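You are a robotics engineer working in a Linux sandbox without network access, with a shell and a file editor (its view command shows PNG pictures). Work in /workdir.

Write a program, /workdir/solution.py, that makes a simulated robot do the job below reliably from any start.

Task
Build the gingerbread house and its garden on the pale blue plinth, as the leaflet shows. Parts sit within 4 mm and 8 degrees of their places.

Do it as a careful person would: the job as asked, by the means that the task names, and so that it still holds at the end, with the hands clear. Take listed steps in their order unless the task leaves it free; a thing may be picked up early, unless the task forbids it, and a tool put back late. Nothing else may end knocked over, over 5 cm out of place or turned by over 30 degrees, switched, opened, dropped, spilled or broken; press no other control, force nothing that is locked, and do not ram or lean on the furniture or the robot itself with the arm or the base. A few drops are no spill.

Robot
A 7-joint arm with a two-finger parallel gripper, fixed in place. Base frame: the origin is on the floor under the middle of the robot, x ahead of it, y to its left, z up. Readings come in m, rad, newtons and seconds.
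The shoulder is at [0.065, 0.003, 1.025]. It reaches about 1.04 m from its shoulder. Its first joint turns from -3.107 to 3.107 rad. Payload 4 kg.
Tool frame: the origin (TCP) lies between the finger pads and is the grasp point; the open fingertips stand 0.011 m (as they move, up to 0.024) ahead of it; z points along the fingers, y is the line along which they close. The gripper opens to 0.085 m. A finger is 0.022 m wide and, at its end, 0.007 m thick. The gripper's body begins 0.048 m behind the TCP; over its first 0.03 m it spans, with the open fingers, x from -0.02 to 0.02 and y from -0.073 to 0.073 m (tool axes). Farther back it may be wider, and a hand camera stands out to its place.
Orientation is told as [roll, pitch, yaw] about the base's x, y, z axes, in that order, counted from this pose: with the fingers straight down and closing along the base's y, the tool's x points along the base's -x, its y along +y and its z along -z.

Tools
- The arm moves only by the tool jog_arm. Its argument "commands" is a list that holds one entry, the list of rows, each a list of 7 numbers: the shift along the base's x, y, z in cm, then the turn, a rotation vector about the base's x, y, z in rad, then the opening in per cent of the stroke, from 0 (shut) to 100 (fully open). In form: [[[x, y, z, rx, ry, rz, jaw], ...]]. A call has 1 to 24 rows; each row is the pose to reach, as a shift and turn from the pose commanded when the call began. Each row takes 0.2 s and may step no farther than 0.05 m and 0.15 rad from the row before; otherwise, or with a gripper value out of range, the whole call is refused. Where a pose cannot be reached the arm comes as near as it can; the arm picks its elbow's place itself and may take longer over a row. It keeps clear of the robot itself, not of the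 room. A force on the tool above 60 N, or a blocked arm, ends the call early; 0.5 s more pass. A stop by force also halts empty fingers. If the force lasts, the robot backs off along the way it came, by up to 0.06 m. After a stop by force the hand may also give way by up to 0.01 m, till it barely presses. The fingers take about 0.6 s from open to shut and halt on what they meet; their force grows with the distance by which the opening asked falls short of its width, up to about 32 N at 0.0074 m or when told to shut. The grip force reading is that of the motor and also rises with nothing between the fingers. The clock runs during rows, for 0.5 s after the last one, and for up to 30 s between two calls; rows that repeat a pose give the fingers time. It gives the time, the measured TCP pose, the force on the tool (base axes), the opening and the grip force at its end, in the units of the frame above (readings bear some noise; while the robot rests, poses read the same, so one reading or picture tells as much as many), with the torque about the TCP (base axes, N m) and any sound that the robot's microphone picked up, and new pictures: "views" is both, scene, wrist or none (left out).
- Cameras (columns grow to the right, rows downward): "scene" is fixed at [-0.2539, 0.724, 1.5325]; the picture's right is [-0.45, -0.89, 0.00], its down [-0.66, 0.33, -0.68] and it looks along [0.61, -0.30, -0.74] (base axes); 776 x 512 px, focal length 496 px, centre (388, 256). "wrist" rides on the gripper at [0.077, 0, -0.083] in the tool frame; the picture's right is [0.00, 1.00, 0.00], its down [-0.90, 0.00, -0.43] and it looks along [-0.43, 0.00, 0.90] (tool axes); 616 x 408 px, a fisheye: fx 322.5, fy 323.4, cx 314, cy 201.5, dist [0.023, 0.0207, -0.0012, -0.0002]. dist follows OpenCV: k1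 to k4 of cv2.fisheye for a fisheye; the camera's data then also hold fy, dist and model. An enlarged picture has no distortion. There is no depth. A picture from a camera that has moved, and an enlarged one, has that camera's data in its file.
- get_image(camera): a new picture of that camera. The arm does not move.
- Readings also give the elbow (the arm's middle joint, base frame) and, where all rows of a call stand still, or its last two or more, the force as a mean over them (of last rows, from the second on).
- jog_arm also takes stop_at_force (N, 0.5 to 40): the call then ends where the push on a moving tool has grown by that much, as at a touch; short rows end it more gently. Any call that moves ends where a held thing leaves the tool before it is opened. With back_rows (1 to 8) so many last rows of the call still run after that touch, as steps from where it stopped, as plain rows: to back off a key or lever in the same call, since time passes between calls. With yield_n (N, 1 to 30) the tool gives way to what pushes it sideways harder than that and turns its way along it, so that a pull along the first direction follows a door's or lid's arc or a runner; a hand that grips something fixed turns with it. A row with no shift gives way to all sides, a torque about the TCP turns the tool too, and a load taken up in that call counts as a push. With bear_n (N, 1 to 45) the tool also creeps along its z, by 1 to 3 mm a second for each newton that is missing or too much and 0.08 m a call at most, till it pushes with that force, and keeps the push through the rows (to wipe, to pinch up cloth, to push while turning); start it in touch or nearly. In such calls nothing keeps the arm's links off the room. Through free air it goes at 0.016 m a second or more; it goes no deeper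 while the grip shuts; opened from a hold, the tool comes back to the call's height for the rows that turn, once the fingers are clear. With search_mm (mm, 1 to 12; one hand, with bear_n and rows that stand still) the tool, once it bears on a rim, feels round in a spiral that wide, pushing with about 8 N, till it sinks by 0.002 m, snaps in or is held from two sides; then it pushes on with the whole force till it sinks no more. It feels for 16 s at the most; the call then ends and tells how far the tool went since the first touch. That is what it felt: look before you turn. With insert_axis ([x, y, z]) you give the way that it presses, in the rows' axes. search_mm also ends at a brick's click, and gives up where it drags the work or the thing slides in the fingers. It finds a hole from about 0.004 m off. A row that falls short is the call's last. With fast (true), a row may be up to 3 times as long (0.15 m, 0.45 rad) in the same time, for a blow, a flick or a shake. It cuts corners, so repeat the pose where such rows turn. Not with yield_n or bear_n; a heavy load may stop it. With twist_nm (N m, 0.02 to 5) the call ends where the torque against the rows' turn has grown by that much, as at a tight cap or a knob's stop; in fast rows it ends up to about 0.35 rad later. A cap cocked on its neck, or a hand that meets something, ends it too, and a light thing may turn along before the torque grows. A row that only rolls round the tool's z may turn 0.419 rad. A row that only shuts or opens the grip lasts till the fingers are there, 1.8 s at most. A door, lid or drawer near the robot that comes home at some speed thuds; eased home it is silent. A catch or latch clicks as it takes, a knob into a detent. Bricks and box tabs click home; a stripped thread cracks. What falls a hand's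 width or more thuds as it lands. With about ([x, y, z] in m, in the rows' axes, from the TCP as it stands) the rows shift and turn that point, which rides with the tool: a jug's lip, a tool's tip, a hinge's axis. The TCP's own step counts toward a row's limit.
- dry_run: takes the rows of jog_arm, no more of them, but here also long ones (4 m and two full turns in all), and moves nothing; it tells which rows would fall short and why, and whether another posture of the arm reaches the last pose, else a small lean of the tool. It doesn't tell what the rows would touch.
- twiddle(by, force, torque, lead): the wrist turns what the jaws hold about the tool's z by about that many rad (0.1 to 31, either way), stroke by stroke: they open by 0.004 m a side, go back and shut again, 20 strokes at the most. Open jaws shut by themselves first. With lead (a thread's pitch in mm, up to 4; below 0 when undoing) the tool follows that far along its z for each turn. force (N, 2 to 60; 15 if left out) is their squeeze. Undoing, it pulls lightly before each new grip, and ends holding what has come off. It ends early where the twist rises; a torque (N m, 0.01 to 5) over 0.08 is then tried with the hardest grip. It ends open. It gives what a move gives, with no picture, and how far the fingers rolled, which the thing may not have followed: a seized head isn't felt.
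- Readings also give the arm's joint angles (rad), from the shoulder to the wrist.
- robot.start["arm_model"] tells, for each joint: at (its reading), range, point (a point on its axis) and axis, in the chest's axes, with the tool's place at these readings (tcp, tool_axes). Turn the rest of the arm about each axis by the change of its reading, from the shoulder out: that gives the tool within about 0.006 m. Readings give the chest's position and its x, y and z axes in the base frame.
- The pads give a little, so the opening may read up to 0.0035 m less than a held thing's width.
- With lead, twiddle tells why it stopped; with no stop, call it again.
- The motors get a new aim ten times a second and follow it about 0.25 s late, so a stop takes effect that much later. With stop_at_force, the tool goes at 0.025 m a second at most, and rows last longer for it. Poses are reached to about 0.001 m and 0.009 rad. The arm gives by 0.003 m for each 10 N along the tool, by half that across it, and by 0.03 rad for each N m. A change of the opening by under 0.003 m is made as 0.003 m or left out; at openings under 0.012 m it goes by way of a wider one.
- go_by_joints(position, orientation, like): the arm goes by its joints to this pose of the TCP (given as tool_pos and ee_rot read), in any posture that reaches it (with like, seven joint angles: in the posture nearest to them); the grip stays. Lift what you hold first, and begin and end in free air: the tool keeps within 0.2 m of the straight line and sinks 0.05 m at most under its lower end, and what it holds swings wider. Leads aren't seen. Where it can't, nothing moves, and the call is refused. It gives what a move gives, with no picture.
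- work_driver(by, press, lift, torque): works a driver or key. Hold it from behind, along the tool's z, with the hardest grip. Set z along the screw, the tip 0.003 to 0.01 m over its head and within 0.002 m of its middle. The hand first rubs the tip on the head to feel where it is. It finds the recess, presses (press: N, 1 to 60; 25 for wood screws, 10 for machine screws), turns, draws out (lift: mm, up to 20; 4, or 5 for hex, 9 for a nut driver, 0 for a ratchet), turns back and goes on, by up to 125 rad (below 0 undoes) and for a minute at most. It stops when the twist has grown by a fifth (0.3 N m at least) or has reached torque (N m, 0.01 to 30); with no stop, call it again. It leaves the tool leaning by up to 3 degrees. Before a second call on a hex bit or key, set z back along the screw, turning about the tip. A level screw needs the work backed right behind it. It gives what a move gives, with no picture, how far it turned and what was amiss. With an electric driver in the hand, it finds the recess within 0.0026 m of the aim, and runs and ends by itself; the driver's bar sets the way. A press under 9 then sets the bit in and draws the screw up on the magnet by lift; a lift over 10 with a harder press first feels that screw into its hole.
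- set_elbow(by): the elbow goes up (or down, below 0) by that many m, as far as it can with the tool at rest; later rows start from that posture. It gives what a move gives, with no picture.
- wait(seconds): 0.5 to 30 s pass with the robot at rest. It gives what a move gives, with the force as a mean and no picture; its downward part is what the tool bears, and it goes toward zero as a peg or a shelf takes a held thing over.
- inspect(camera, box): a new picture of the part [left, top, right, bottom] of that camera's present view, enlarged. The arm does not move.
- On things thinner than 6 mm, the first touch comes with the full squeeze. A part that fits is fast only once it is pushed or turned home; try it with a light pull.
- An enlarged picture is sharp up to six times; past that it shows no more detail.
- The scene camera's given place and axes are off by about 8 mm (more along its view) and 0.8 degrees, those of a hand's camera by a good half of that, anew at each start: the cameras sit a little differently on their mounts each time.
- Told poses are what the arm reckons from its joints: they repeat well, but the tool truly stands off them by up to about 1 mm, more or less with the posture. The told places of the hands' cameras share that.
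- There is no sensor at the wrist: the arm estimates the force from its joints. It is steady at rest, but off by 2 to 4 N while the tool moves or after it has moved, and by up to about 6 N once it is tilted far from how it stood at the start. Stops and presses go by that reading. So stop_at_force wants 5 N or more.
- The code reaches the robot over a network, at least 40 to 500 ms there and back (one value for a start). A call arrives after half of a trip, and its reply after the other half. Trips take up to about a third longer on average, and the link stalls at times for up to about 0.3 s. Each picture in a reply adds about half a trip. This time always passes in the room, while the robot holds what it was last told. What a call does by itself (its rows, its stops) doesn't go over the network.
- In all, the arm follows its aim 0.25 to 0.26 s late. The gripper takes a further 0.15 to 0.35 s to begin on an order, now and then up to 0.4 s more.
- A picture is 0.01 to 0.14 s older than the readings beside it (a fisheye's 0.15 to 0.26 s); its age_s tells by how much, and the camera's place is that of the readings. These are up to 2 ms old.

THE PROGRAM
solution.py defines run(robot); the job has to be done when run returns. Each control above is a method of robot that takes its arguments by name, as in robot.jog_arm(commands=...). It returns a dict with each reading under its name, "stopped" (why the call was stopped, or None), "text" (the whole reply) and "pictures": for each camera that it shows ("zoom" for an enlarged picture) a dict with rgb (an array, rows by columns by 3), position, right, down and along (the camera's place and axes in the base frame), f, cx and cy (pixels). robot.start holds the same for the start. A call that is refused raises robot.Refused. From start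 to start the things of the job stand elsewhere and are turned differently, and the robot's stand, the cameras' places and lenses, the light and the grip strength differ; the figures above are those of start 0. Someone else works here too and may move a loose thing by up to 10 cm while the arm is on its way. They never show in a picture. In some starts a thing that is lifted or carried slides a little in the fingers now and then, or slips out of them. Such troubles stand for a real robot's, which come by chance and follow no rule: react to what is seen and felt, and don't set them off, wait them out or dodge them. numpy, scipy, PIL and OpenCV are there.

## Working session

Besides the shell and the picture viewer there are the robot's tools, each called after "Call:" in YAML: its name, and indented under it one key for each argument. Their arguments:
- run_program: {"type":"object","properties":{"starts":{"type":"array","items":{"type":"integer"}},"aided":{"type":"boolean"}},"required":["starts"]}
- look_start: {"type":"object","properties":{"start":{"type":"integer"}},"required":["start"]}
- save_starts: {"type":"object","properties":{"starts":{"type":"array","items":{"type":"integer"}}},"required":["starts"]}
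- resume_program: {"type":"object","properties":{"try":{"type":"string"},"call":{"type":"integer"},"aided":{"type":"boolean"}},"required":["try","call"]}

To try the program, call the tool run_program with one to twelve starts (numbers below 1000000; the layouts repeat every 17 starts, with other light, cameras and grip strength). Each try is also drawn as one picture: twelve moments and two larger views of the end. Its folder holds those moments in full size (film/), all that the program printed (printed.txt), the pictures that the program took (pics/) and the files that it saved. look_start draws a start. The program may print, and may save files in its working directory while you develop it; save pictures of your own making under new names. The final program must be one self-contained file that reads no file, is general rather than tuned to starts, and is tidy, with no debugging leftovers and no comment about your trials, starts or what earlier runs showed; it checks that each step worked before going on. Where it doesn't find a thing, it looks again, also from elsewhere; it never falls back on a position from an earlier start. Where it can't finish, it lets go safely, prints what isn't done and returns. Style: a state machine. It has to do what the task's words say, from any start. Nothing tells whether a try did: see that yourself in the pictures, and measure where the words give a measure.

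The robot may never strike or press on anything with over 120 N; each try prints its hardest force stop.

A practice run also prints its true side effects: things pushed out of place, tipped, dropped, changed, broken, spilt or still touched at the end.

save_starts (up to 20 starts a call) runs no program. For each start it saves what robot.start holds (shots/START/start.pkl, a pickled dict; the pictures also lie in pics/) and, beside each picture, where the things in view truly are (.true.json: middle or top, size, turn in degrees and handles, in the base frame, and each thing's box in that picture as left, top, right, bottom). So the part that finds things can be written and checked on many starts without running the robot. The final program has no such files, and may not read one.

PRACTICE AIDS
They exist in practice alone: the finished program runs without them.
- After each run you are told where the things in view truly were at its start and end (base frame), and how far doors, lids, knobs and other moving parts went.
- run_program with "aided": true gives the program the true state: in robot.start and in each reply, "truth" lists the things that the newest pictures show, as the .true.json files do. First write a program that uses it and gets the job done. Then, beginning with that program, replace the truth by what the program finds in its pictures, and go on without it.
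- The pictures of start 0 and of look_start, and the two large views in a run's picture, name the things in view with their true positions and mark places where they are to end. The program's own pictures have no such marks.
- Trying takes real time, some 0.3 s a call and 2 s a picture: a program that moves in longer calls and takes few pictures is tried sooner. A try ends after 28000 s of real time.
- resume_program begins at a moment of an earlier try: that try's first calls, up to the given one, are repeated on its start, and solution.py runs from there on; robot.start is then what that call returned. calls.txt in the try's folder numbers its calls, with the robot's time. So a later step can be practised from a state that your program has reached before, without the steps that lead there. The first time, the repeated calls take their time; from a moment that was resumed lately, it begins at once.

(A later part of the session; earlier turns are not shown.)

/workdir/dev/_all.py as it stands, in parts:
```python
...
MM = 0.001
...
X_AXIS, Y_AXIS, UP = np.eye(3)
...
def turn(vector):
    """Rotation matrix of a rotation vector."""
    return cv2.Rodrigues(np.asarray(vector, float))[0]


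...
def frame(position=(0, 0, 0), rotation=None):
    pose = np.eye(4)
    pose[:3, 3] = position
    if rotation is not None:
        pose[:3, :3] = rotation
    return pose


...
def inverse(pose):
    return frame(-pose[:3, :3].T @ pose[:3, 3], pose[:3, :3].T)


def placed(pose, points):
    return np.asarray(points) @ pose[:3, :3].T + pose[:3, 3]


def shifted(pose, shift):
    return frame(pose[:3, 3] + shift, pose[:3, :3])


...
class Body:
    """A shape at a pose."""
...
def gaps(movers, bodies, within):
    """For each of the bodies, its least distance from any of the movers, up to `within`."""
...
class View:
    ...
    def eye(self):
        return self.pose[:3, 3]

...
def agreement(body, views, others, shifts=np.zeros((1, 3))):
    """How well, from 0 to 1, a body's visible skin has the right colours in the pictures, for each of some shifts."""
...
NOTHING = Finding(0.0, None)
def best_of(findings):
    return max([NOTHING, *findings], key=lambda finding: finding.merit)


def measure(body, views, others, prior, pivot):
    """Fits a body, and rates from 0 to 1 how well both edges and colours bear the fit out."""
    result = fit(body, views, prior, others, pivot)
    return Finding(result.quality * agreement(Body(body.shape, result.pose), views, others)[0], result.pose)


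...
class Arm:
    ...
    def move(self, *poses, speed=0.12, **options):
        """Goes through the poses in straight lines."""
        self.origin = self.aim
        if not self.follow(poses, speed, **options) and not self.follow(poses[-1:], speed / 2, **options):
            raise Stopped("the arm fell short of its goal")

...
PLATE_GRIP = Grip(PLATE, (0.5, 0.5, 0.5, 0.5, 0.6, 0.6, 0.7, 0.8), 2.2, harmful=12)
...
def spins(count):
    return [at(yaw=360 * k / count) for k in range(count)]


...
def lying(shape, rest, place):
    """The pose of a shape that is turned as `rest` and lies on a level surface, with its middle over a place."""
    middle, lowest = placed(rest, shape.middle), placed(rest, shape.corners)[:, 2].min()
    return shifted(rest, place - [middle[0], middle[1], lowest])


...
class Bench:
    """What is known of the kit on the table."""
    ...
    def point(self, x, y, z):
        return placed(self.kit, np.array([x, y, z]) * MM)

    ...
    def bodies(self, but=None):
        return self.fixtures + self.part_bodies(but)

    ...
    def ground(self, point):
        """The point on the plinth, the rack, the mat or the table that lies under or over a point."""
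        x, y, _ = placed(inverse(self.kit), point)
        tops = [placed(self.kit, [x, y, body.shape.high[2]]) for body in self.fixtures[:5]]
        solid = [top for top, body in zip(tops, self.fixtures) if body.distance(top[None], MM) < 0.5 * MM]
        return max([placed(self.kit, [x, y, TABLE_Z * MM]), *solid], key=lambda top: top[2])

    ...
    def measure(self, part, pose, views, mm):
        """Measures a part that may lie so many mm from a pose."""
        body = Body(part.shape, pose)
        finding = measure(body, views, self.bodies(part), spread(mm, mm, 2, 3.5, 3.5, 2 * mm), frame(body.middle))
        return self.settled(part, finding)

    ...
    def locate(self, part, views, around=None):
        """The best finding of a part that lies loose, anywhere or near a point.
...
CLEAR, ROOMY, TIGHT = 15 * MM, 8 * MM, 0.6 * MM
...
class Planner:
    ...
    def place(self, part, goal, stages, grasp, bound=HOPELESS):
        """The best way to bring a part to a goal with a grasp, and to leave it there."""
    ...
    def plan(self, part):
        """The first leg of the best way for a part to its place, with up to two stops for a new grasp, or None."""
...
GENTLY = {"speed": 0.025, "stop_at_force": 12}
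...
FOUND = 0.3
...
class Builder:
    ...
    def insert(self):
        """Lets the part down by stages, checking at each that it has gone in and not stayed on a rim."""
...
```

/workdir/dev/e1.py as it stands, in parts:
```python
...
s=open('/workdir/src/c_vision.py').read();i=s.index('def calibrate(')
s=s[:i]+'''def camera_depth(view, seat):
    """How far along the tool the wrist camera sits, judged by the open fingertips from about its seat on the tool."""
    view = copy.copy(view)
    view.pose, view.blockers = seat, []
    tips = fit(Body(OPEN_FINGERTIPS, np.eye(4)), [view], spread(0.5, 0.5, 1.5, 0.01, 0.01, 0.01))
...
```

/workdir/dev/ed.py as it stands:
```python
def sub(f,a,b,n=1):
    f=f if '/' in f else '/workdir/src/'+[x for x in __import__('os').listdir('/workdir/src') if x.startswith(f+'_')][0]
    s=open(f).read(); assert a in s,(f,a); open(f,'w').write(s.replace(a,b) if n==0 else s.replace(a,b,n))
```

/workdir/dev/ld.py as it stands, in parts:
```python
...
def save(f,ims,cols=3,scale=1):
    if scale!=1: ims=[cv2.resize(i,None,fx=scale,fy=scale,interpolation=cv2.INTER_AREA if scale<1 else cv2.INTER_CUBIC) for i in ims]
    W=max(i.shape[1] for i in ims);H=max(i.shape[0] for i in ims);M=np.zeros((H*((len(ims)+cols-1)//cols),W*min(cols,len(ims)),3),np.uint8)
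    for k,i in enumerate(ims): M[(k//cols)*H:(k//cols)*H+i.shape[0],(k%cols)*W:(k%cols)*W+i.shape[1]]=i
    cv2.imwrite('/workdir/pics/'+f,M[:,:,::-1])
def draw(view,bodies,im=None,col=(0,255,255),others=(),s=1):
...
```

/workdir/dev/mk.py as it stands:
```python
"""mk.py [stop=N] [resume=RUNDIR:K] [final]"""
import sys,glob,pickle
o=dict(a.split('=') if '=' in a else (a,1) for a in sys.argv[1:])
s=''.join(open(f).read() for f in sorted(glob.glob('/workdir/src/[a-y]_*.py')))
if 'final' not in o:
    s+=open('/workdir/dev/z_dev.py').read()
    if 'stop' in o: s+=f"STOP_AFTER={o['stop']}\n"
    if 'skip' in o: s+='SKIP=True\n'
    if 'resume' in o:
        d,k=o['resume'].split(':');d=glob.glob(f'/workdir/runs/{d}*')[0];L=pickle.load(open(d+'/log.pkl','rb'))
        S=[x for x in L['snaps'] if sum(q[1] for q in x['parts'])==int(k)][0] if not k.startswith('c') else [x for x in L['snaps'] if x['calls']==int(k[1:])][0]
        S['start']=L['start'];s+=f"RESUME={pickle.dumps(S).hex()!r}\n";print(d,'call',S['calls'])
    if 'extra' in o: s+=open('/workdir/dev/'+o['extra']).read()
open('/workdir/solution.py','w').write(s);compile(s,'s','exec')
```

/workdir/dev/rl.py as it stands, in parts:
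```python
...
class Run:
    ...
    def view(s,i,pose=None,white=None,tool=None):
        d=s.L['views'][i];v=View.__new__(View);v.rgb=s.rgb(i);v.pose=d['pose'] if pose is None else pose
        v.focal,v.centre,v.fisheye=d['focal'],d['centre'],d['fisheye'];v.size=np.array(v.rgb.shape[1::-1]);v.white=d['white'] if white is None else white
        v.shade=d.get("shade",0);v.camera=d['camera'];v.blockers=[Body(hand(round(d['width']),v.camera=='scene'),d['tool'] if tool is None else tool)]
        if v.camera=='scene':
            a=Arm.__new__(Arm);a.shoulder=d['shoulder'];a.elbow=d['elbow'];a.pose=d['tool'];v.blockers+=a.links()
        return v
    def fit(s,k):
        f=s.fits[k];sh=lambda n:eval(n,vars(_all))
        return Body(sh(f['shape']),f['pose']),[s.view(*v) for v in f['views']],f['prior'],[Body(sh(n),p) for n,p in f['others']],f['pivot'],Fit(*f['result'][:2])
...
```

View /workdir/pics/m.png

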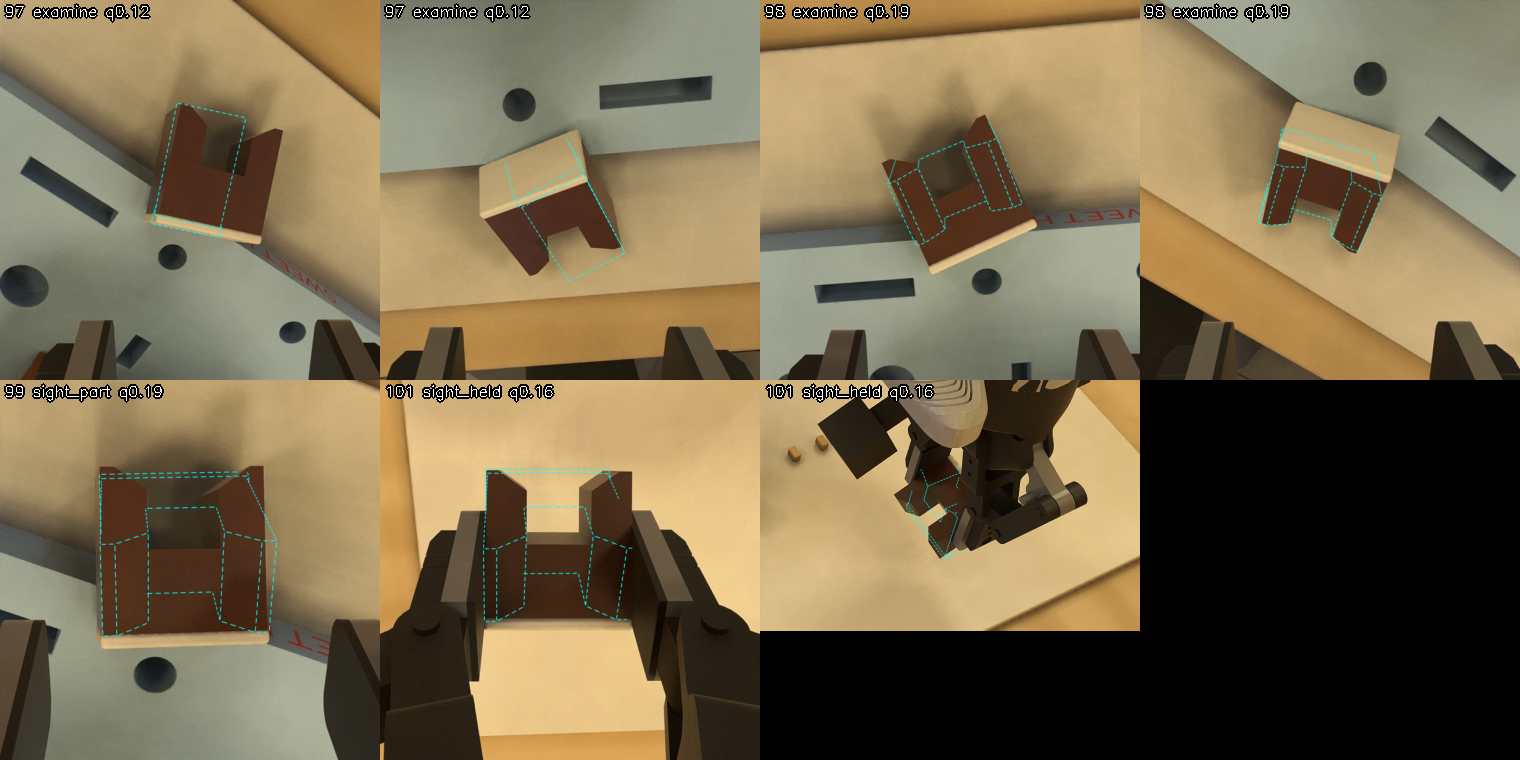

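```bash
cd /workdir && python - <<'E'
import sys; sys.path.insert(0,'dev')
from ed import sub
sub('f','''    def at_rest(self, part, views, place):
        """The best finding of a part near a place, in any of the ways that it can lie."""
''','''    def props(self, place, reach):
        """How a thing at a place may lean on a step within its reach: its tilts, each with the floor under it."""
        for way in (self.kit @ spins(4))[:, :3, 0]:
            floor, step = (self.ground(place + side * reach * way)[2] for side in (-1, 1))
            for span in (1.5 * reach, 0.8 * reach) if step - floor > 10 * MM else ():
                tilt = turn(np.cross(way, UP) * math.asin(min(0.8, (step - floor) / span)))
                yield frame(rotation=tilt), np.r_[place[:2], floor]

    def at_rest(self, part, views, place):
        """The best finding of a part near a place, in any of the ways that it can lie there, flat or propped up."""
''')
sub('f','''        shifts, starts = np.array(list(itertools.product(steps, steps, [0]))), []
        for rest in part.kind.rests if views else ():
            poses = [lying(shape, spin @ rest, place) for spin in spins(24)]
            scores = np.array([agreement(Body(shape, pose), views, (), shifts) for pose in poses])
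            starts += [shifted(poses[spin], shifts[scores[spin].argmax()]) for spin in np.argsort(-scores.max(1))[:3]]
        return best_of(self.measure(part, start, views, 3.5) for start in starts)
''','''        shifts, best = np.array(list(itertools.product(steps, steps, [0]))), NOTHING
        for tilt, floor in [(np.eye(4), place), *self.props(place, shape.radius)] if views else ():
            for rest in part.kind.rests:
                poses = [lying(shape, tilt @ spin @ rest, floor) for spin in spins(24)]
                scores = np.array([agreement(Body(shape, pose), views, (), shifts) for pose in poses])
                starts = [shifted(poses[k], shifts[scores[k].argmax()]) for k in np.argsort(-scores.max(1))[:3]]
                best = best_of([best, *(self.measure(part, start, views, 3.5) for start in starts)])
            if not 0.05 < best.merit < 0.4:
                break
        return best
''')
sub('i','''        return arm.squeeze > 0.9 or merit > part.seen and (arm.squeeze > 0.4 or not slid)
''','''        in_the_air = merit > FOUND and gaps([part.body], self.bench.bodies(part), ROOMY).min() > 4 * MM
        return arm.squeeze > 0.9 or in_the_air or merit > part.seen and (arm.squeeze > 0.4 or not slid)
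''')
sub('i','''        """Closes the fingers on the part, no harder than it needs."""''','''        """Closes the fingers on the part, no harder than it needs; a plate has to stand midway between them."""''')
sub('i','''            part.pose = pose
        for count, shortfall''','''            part.pose = pose
            aside = placed(inverse(arm.pose) @ pose @ self.plan.grasp.pose, 12 * MM * UP)[1]
            if grip is PLATE_GRIP and abs(aside) > 0.5 * MM:
                arm.move(shifted(arm.aim, aside * arm.pose[:3, 1]), **GENTLY)
        for count, shortfall''')
E
cd dev; cat > t65.py <<'E'
from rl import *
import time
R=Run('051_start144');S=[s for s in R.L['snaps'] if s['calls']<=376][-1]
B=Bench(S['kit'])
for p,(pose,done) in zip(B.parts,S['parts']): p.pose,p.done=pose,done
part=B.parts[7];part.pose=None;ims=[]
def rep(t,f):
    K=inverse(B.kit)@f.pose;print(t,'m%.2f'%f.merit,(placed(K,part.shape.middle)/MM).round(),K[2,:3].round(2),K[:3,0].round(1),flush=True)
for k in (97,98):
    b,V,prior,O,pv,r=R.fit(k)
    for v in V: v.shade=1.
    t=time.time();f=B.at_rest(part,V,B.ground(b.middle));rep(f'{k} {time.time()-t:.1f}s',f)
    ims+=[cv2.resize(draw(v,[Body(part.shape,f.pose)]),(380,380)) for v in V]
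V=[R.view(i) for i,d in enumerate(R.L['views']) if d['state']=='search' and 402<d['call']<416][:3]
t=time.time();f=B.locate(part,V,B.point(-122,-38,0));rep(f'locate {time.time()-t:.1f}s',f)
V=[R.view(i) for i,d in enumerate(R.L['views']) if d['state']=='search' and 402<d['call']<454][3:]
t=time.time();f=B.locate(part,V);rep(f'locate all {len(V)} {time.time()-t:.1f}s',f)
save('m.png',ims,4)
E
python t65.py
```

```text
97 2.7s m0.40 [-121.  -38.    5.] [-0.14  0.9   0.41] [-0.3  0.9 -0.1]
98 2.7s m0.72 [-121.  -38.    5.] [-0.15  0.9   0.41] [-0.3  0.9 -0.1]
locate 7.4s m0.64 [-121.  -39.    5.] [-0.14  0.89  0.43] [-0.3  0.9 -0.1]
locate all 9 10.1s m0.55 [-121.  -38.    5.] [-0.14  0.88  0.46] [-0.3  0.9 -0.1]
```

View /workdir/pics/m.png

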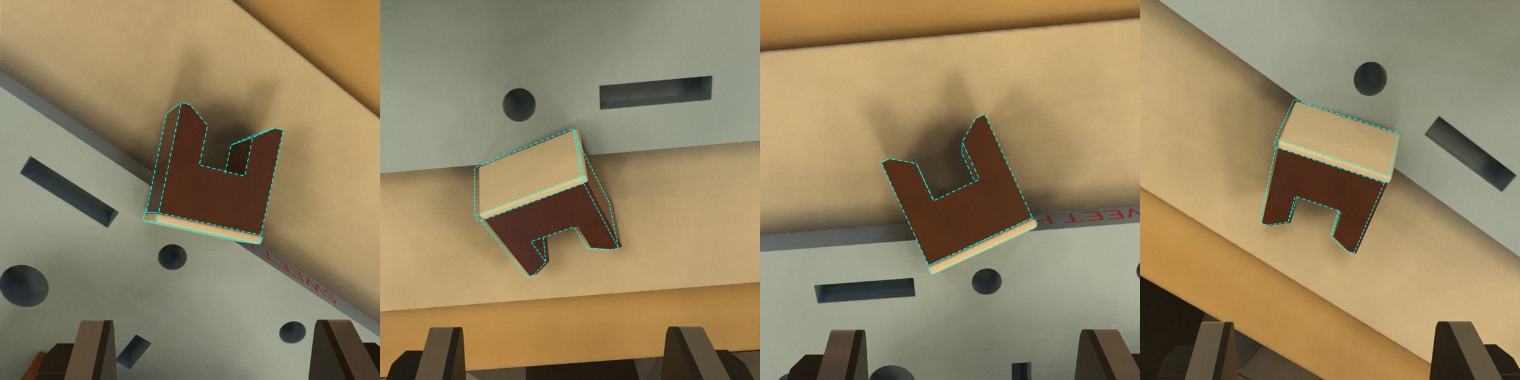

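```bash
cd /workdir && awk -F'[[ ]' '/^\[/{c=$2} c>=815&&c<=945' runs/051_start129/log.txt | grep -v "PLINTH\|at_rest.* m0.0" | cut -c1-170; echo ====;  awk -F'[[ ]' '/^\[/{c=$2} c>=625&&c<=705' runs/051_start138/log.txt | grep -v "PLINTH\|at_rest.* m0.0" | cut -c1-190
```

```text
[817 t1166 c234] lift  w6.8 g2.6 F[1. 0. 1.] 
[818 t1168 c234] carry  w6.8 g2.4 F[ 1. -2. -0.] 
[821 t1174 c234] approach  w6.8 g2.2 F[ 1. -0.  0.] 
   fit224 sight_held FENCE m0.32 d[-0.7 -0.2 -0. ][-0.2  0.4  0.2]
[827 t1179 c235] align  w6.8 g2.7 F[ 0. -0. -1.] off[ 0.5  0.7 42.9][-0.1  0.4  0.3] done=False
   fit226 sight_held FENCE m0.30 d[-0.4 -0.2 -0. ][-0.2  0.1  0.2]
[831 t1180 c235] insert  w6.8 g2.3 F[ 0. -0. -1.] off[ 0.7  0.  17.1][ 0.2 -0.3 -0.2] done=False
   fit228 sight_held FENCE m0.35 d[-1.5  0.1  1.2][-0.4  2.6  0.4]
   fit230 sight_held FENCE m0.23 d[ 0.1  0.2 -1.3][ 0.2  1.5 -1.1]
[842 t1189 c237] release  w6.8 g2.5 F[ 2. -1.  0.] off[ 0.7  0.6 -2. ][ 0.3  1.5 -1.4] done=False
[844 t1195 c237] check  w16.0 g0.0 F[ 0. -0. -2.] off[0. 0. 0.][0. 0. 0.] done=False
   fit231 confirm FENCE m0.34 d[ 1.9 -1.   0.4][-1.2  1.7 -0.4]
   seatings left fence 0.45- 0.25- 0.46- 0.27- 0.00- [3.2 0.9 7.4][  0.9 -18.1  -0.2]
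[847 t1196 c238] choose left fence w16.0 g0.1 F[ 0. -0. -2.] off[-3.2 -0.9  7.4][ 28.3   1.5 177.6] done=False
[847 t1196 c238] examine left fence w16.0 g0.1 F[ 0. -0. -2.] 
   fit232 examine FENCE m0.18 d[-2.   1.8  1.4][4.1 1.2 0. ]
   seatings left fence 0.05+ 0.05- 0.09- 0.10- 0.00- [-2.1 -0.1 13.8][-3.5 -2.  -1.7]
[855 t1207 c240] reach left fence w15.6 g0.0 F[ 0. -0. -1.] 
   fit233 sight_part FENCE m0.33 d[ 0.5  0.6 -0.2][-2.   0.2  1.2]
[862 t1231 c243] grip  w19.6 g0.1 F[ 3. -2.  0.] plan 2.1 g0.8 pk0.1 z[-0.1 -0.  -1. ] x[-0. -1.  0.] -> z[-0. -0. -1.] x[-0. -1. -0.] r2 True
   fit234 sight_part FENCE m0.18 d[-0.5 -0.3  0.1][-0.8 -0.1  0. ]
   ask 6.5 -> 7.1/2.9
[865 t1234 c244] lift  w7.1 g2.9 F[ 2.  0. -1.] 
[866 t1236 c244] carry  w6.8 g2.4 F[ 1. -1. -2.] 
[868 t1239 c244] approach  w6.8 g3.0 F[ 2. -0. -1.] 
   fit236 sight_held FENCE m0.23 d[-0.5  0.8 -3.4][0.3 1.3 0.7]
[874 t1244 c244] align  w6.8 g1.6 F[-0.  0. -2.] off[-0.2  0.7 37.4][0.1 1.4 0.8] done=False
   fit238 sight_held FENCE m0.19 d[ 0.2 -0.  -0.5][ 0.5  0.3 -0. ]
[879 t1248 c245] align  w6.8 g2.8 F[-0. -0. -2.] off[-1.2  0.5 16.9][0.3 0.1 0.1] done=False
   fit240 sight_held FENCE m0.19 d[-0.4  0.4 -1.4][0.2 2.2 0.1]
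[883 t1249 c246] insert  w6.8 g3.1 F[-0.  0. -2.] off[-0.6 -0.7 16. ][-0.2  1.7  0.1] done=False
   fit242 sight_held FENCE m0.18 d[-0.5  0.1 -0.1][0.4 2.  0.2]
   fit244 sight_held FENCE m0.24 d[-4.4 -1.6  1.8][-0.6 17.8 -3.2]
[894 t1259 c248] release  w6.8 g2.9 F[-0. -1.  2.] off[-4.4 -1.9  2.4][-0.7 15.8 -3.1] done=False
[896 t1264 c248] check  w16.0 g0.1 F[ 3. -2. -2.] off[0. 0. 0.][0. 0. 0.] done=False
   fit245 confirm FENCE m0.36 d[ 0.  -1.6  6.6][-3.6 10.7  0.1]
   seatings left fence 0.08+ 0.26- 0.45- 0.35- 0.00- [1.8 0.5 9.3][  1.2 -17.5  -0.5]
[899 t1265 c249] choose left fence w16.0 g0.1 F[ 2. -2. -2.] off[-1.8 -0.5  9.3][ 27.3   1.9 177.4] done=False
[899 t1265 c249] examine left fence w16.0 g0.1 F[ 2. -2. -2.] 
   fit246 examine FENCE m0.38 d[ 0.1 -0.1 -0.4][-0.9  0.1  0.1]
   seatings left fence 0.36- 0.22- 0.39- 0.29- 0.00- [0.9 0.4 7.3][  0.3 -13.8  -0.5]
[907 t1278 c251] reach left fence w16.0 g0.1 F[ 0. -0. -1.] 
   fit247 sight_part FENCE m0.43 d[0.5 0.9 0.5][-0.3 -1.6  0.2]
[911 t1291 c255] grip  w20.1 g0.0 F[ 3. -2.  0.] plan 3.3 g1.9 pk0.0 z[-0.  -0.7 -0.7] x[ 0.   0.7 -0.7] -> z[ 0.  -0.5 -0.8] x[ 0.   0.8 -0.5] r2 True
   fit248 sight_part FENCE m0.14 d[-0.1  0.2  0.2][-0.2 -0.7 -0.3]
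   ask 6.5 -> 7.1/2.3
[914 t1293 c255] lift  w7.1 g2.3 F[ 2. -2. -0.] 
[915 t1296 c255] carry  w6.8 g2.0 F[-2.  0. -3.] 
[918 t1300 c255] approach  w6.8 g2.2 F[ 4. -0. -3.] 
   fit250 sight_held FENCE m0.34 d[0.3 0.1 1.3][-0.4 -0.2 -0.1]
[924 t1305 c256] align  w6.8 g2.4 F[ 1.  0. -1.] off[ 0.6 -1.1 43.8][-0.2 -0.1 -0.1] done=False
   fit252 sight_held FENCE m0.23 d[0.8 0.1 1.5][-0.2 -0.3 -0.7]
[928 t1306 c256] insert  w6.8 g2.1 F[ 1.  0. -1.] off[ 0.1 -0.2 17.5][-0.1 -0.1 -0.7] done=False
   fit254 sight_held FENCE m0.23 d[ 1.1 -0.2  1.4][ 0.1 -0.2 -0.7]
   fit256 sight_held FENCE m0.26 d[ 0.6 -0.1  2.8][ 0.1  0.2 -0.6]
[939 t1315 c258] release  w7.1 g2.5 F[ 1. -2.  0.] off[-0.6  0.2  1.8][ 0.2  0.3 -0.1] done=False
[941 t1321 c258] check  w16.0 g0.1 F[ 2. -3. -2.] off[0. 0. 0.][0. 0. 0.] done=False
   fit257 confirm FENCE m0.43 d[ 1.8  0.9 -0.1][-0.2 -0.1  0.5]
   seatings left fence 0.50+ 0.19- 0.21- 0.11- 0.00- [ 2.   1.1 -0.2][ 0.2 -0.3  0.6]
[944 t1322 c259] choose left fence w16.0 g0.0 F[ 2. -3. -2.] off[ 2.   1.1 -0.2][ 0.2 -0.3  0.6] done=True
[944 t1322 c259] review  w16.0 g0.0 F[ 2. -3. -2.] 
   fit260 confirm WALL m0.49 d[ 1.  -0.6 -0.7][ 1.2  0.6 -0.8]
   seatings left wall 0.49+ 0.00- [ 2.3 -0.2 -0.8][-0.3 -2.7  0.6]
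   fit261 confirm PANEL m0.52 d[ 0.2 -0.1 -0.8][ 0.1  0.1 -0.6]
   fit262 confirm PANEL m0.50 d[ 0.1  0.5 -0.7][-0.8  0.   0.1]
   fit263 confirm ROLL m0.60 d[-0.1  0.4  0.4][ 0.7 -0.2 -0.2]
   fit264 confirm CHIMNEY m0.55 d[ 0.1  0.4 -0.4][ 0.4 -0.6 -0.1]
   fit265 confirm DARK_TREE m0.45 d[ 0.8  0.8 -0.4][ 0.3  0.6 -0.9]
   seatings left dark tree half 0.44+ 0.00- [-0.2  0.  -1.9][-0.6 -0.2 -1.1]
   fit266 confirm LIGHT_TREE m0.49 d[ 0.1  0.1 -2.3][-0.6 -0.   0.4]
   fit267 confirm LIGHT_TREE m0.51 d[ 0.3  0.  -1.4][0.1 0.2 0.1]
   fit268 confirm DOOR m0.58 d[ 1.3 -0.2 -1.4][-0.6 -0.2  0.6]
   seatings door 0.57+ 0.03- 0.25- 0.00- [1.  0.2 0.4][-0.3  0.   0.9]
   fit269 confirm FIGURE m0.46 d[ 0.8 -0.3 -1. ][-0.7 -0.6 -0.7]
   seatings figure 0.46+ 0.07- 0.10- 0.24- 0.00- [ 0.5 -0.3  0.3][-0.4 -0.7 -0.7]
   fit270 confirm ORANGE_GUMDROP m0.68 d[-0.  -0.2 -1.1][1.1 0.1 0. ]
   seatings orange gumdrop 0.64+ 0.22- 0.26- 0.24- 0.21- 0.17- 0.20- 0.14- 0.15- 0.21- 0.24- [-0.6 -0.   1.3][0.4 1.6 0. ]
   fit271 confirm PURPLE_GUMDROP m0.76 d[-0.1 -0.1 -0.2][ 0.  -0.5 -0.2]
   seatings purple gumdrop 0.75+ 0.26- 0.33- 0.34- 0.31- 0.34- 0.34- 0.29- 0.28- 0.25- 0.27- [0.2 0.5 2.1][ 1.7 -0.2 -1. ]
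   fit272 confirm CANDY m0.45 d[0.6 0.2 0.3][-0.3 -0.5 -0. ]
   fit273 confirm CANDY m0.50 d[0.4 0.6 1. ][-0.3 -0.1 -0. ]
   fit274 confirm FENCE m0.24 d[-0.2 -0.6 -1.2][-1.9  0.1 -0.2]
   seatings right fence 0.25+ 0.12- 0.11- 0.08- 0.05- [-0.5 -0.3  0.4][-1.5  0.3 -0.1]
   fit275 confirm FENCE m0.25 d[-2.1 -1.7  0.5][-1.2  0.4 -0.4]
   seatings left fence 0.27+ 0.12- 0.11- 0.06- 0.04- [-0.2 -0.7  0.4][-1.5  0.4  0.2]
====
[628 t1063 c148] reach orange gumdrop w16.1 g0.1 F[-1.  1.  1.] 
   fit168 sight_part ORANGE_GUMDROP m0.66 d[-0.9  0.2  0.2][-0.1 -0.5  0. ]
[632 t1084 c160] grip  w30.8 g0.0 F[ 1. -0.  1.] plan 3.7 g0.2 pk1.2 z[ 0.2  0.  -1. ] x[1.  0.2 0.2] -> z[ 0.2  0.1 -1. ] x[0.8 0.5 0.2] r2 True
   fit169 sight_part ORANGE_GUMDROP m0.54 d[ 0.4 -0.   0.1][ 0.1 -0.5 -0.1]
   ask 16.8 -> 17.5/1.8
   STOPPED jog_arm stopped in row 3: the held thing left the tool; the commanded pose is  [0.0376, 0.6914, 0.7629] [-0.8, -0.5, 0.0] 0.0168 0.9
   STOPPED jog_arm stopped in row 1: the held thing left the tool; the commanded pose is  [0.0376, 0.6914, 0.7629] [-0.4, -1.2, 0.4] 0.0168 1.3
[638 t1093 c160] recover  w16.8 g1.3 F[-0. -1.  0.] 
[639 t1095 c160] choose orange gumdrop w26.9 g0.0 F[ 1. -1.  1.] off[202.1 418.4  -3.7][ -0.2  -1.2 -18.4] done=False
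[639 t1095 c160] examine orange gumdrop w26.9 g0.0 F[ 1. -1.  1.] 
   fit170 examine ORANGE_GUMDROP m0.59 d[0.5 0.8 0.7][0.3 1.  0.8]
   at_rest orange gumdrop m0.61 [-76. 394.  -2.] up[-0. -0.  1.] x[-1.  -0.2 -0. ]
   seatings orange gumdrop 0.00+ 0.00- 0.00- 0.00- 0.00- 0.00- 0.00- 0.00- 0.00- 0.00- 0.00- [0. 0. 0.][0. 0. 0.]
[647 t1107 c161] reach orange gumdrop w26.9 g0.0 F[-1. -2. -0.] 
   fit171 sight_part ORANGE_GUMDROP m0.60 d[-1.8  0.3  0.2][ 0.5 -0.1  0. ]
[654 t1140 c172] grip  w30.8 g0.1 F[-0. -1. -0.] plan 3.7 g0.2 pk1.5 z[ 0.2  0.1 -1. ] x[-1.  -0.2 -0.2] -> z[ 0.2  0.1 -1. ] x[-0.8 -0.5 -0.2] r2 True
   fit172 sight_part ORANGE_GUMDROP m0.42 d[-0.9  0.   0.2][ 0.3 -0.1 -0. ]
   ask 16.4 -> 16.8/1.3
[665 t1158 c172] lift  w16.8 g1.3 F[-0. -1. -0.] 
[666 t1161 c172] carry  w16.8 g1.1 F[ 1. -1.  0.] 
[671 t1181 c173] approach  w16.8 g1.5 F[ 1. -1. -1.] 
   fit174 sight_held ORANGE_GUMDROP m0.45 d[2.6 0.  0.6][ 0.  -3.  -0.1]
[677 t1188 c173] align  w16.8 g1.2 F[1. 1. 0.] off[ 3.2  0.6 42.8][ 0.2 -3.  -0.1] done=False
   fit176 sight_held ORANGE_GUMDROP m0.15 d[-0.  -0.1  0.1][0.1 0.  0. ]
[681 t1189 c173] insert  w16.8 g1.1 F[1. 1. 0.] off[ 0.5  0.  16.8][-0.1  0.2 -0. ] done=False
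   fit178 sight_held ORANGE_GUMDROP m0.18 d[-0.  -0.4  0.3][0.  0.  0.1]
[687 t1196 c174] release  w16.8 g1.0 F[ 0.  0. -0.] off[ 0.1 -0.6  6. ][-0.1  0.2  0. ] done=False
[689 t1202 c174] check  w27.6 g0.1 F[-0.  1.  1.] off[0. 0. 0.][0. 0. 0.] done=False
   fit179 confirm ORANGE_GUMDROP m0.59 d[ 0.3 -1.6  2.8][ 0.5 -0.4 -0.3]
   seatings orange gumdrop 0.60- 0.17- 0.15- 0.14- 0.20- 0.29- 0.19- 0.18- 0.13- 0.13- 0.13- [-1.7  1.5  2.9][-0.1  1.6 -0.2]
[692 t1203 c175] choose orange gumdrop w27.6 g0.0 F[-0.  1.  1.] off[ 0.7 -2.1  2.9][ -2.2   0.4 149.8] done=False
[692 t1203 c175] examine orange gumdrop w27.6 g0.0 F[-0.  1.  1.] 
   fit180 examine ORANGE_GUMDROP m0.67 d[ 1.   0.2 -1.7][-0.1  0.6 -0.2]
[699 t1215 c175] choose orange gumdrop w27.6 g0.1 F[1. 3. 2.] off[-0.2 -1.8  1.1][ -3.    0.6 149.6] done=True
[699 t1215 c175] examine purple gumdrop w27.6 g0.1 F[1. 3. 2.] 
   fit181 examine PURPLE_GUMDROP m0.63 d[0.6 0.9 1.8][ 0.9 -1.4  0.1]
```

```bash
cd /workdir && python dev/mk.py && awk 'length>120' src/*.py
```

```text
(no output)
```

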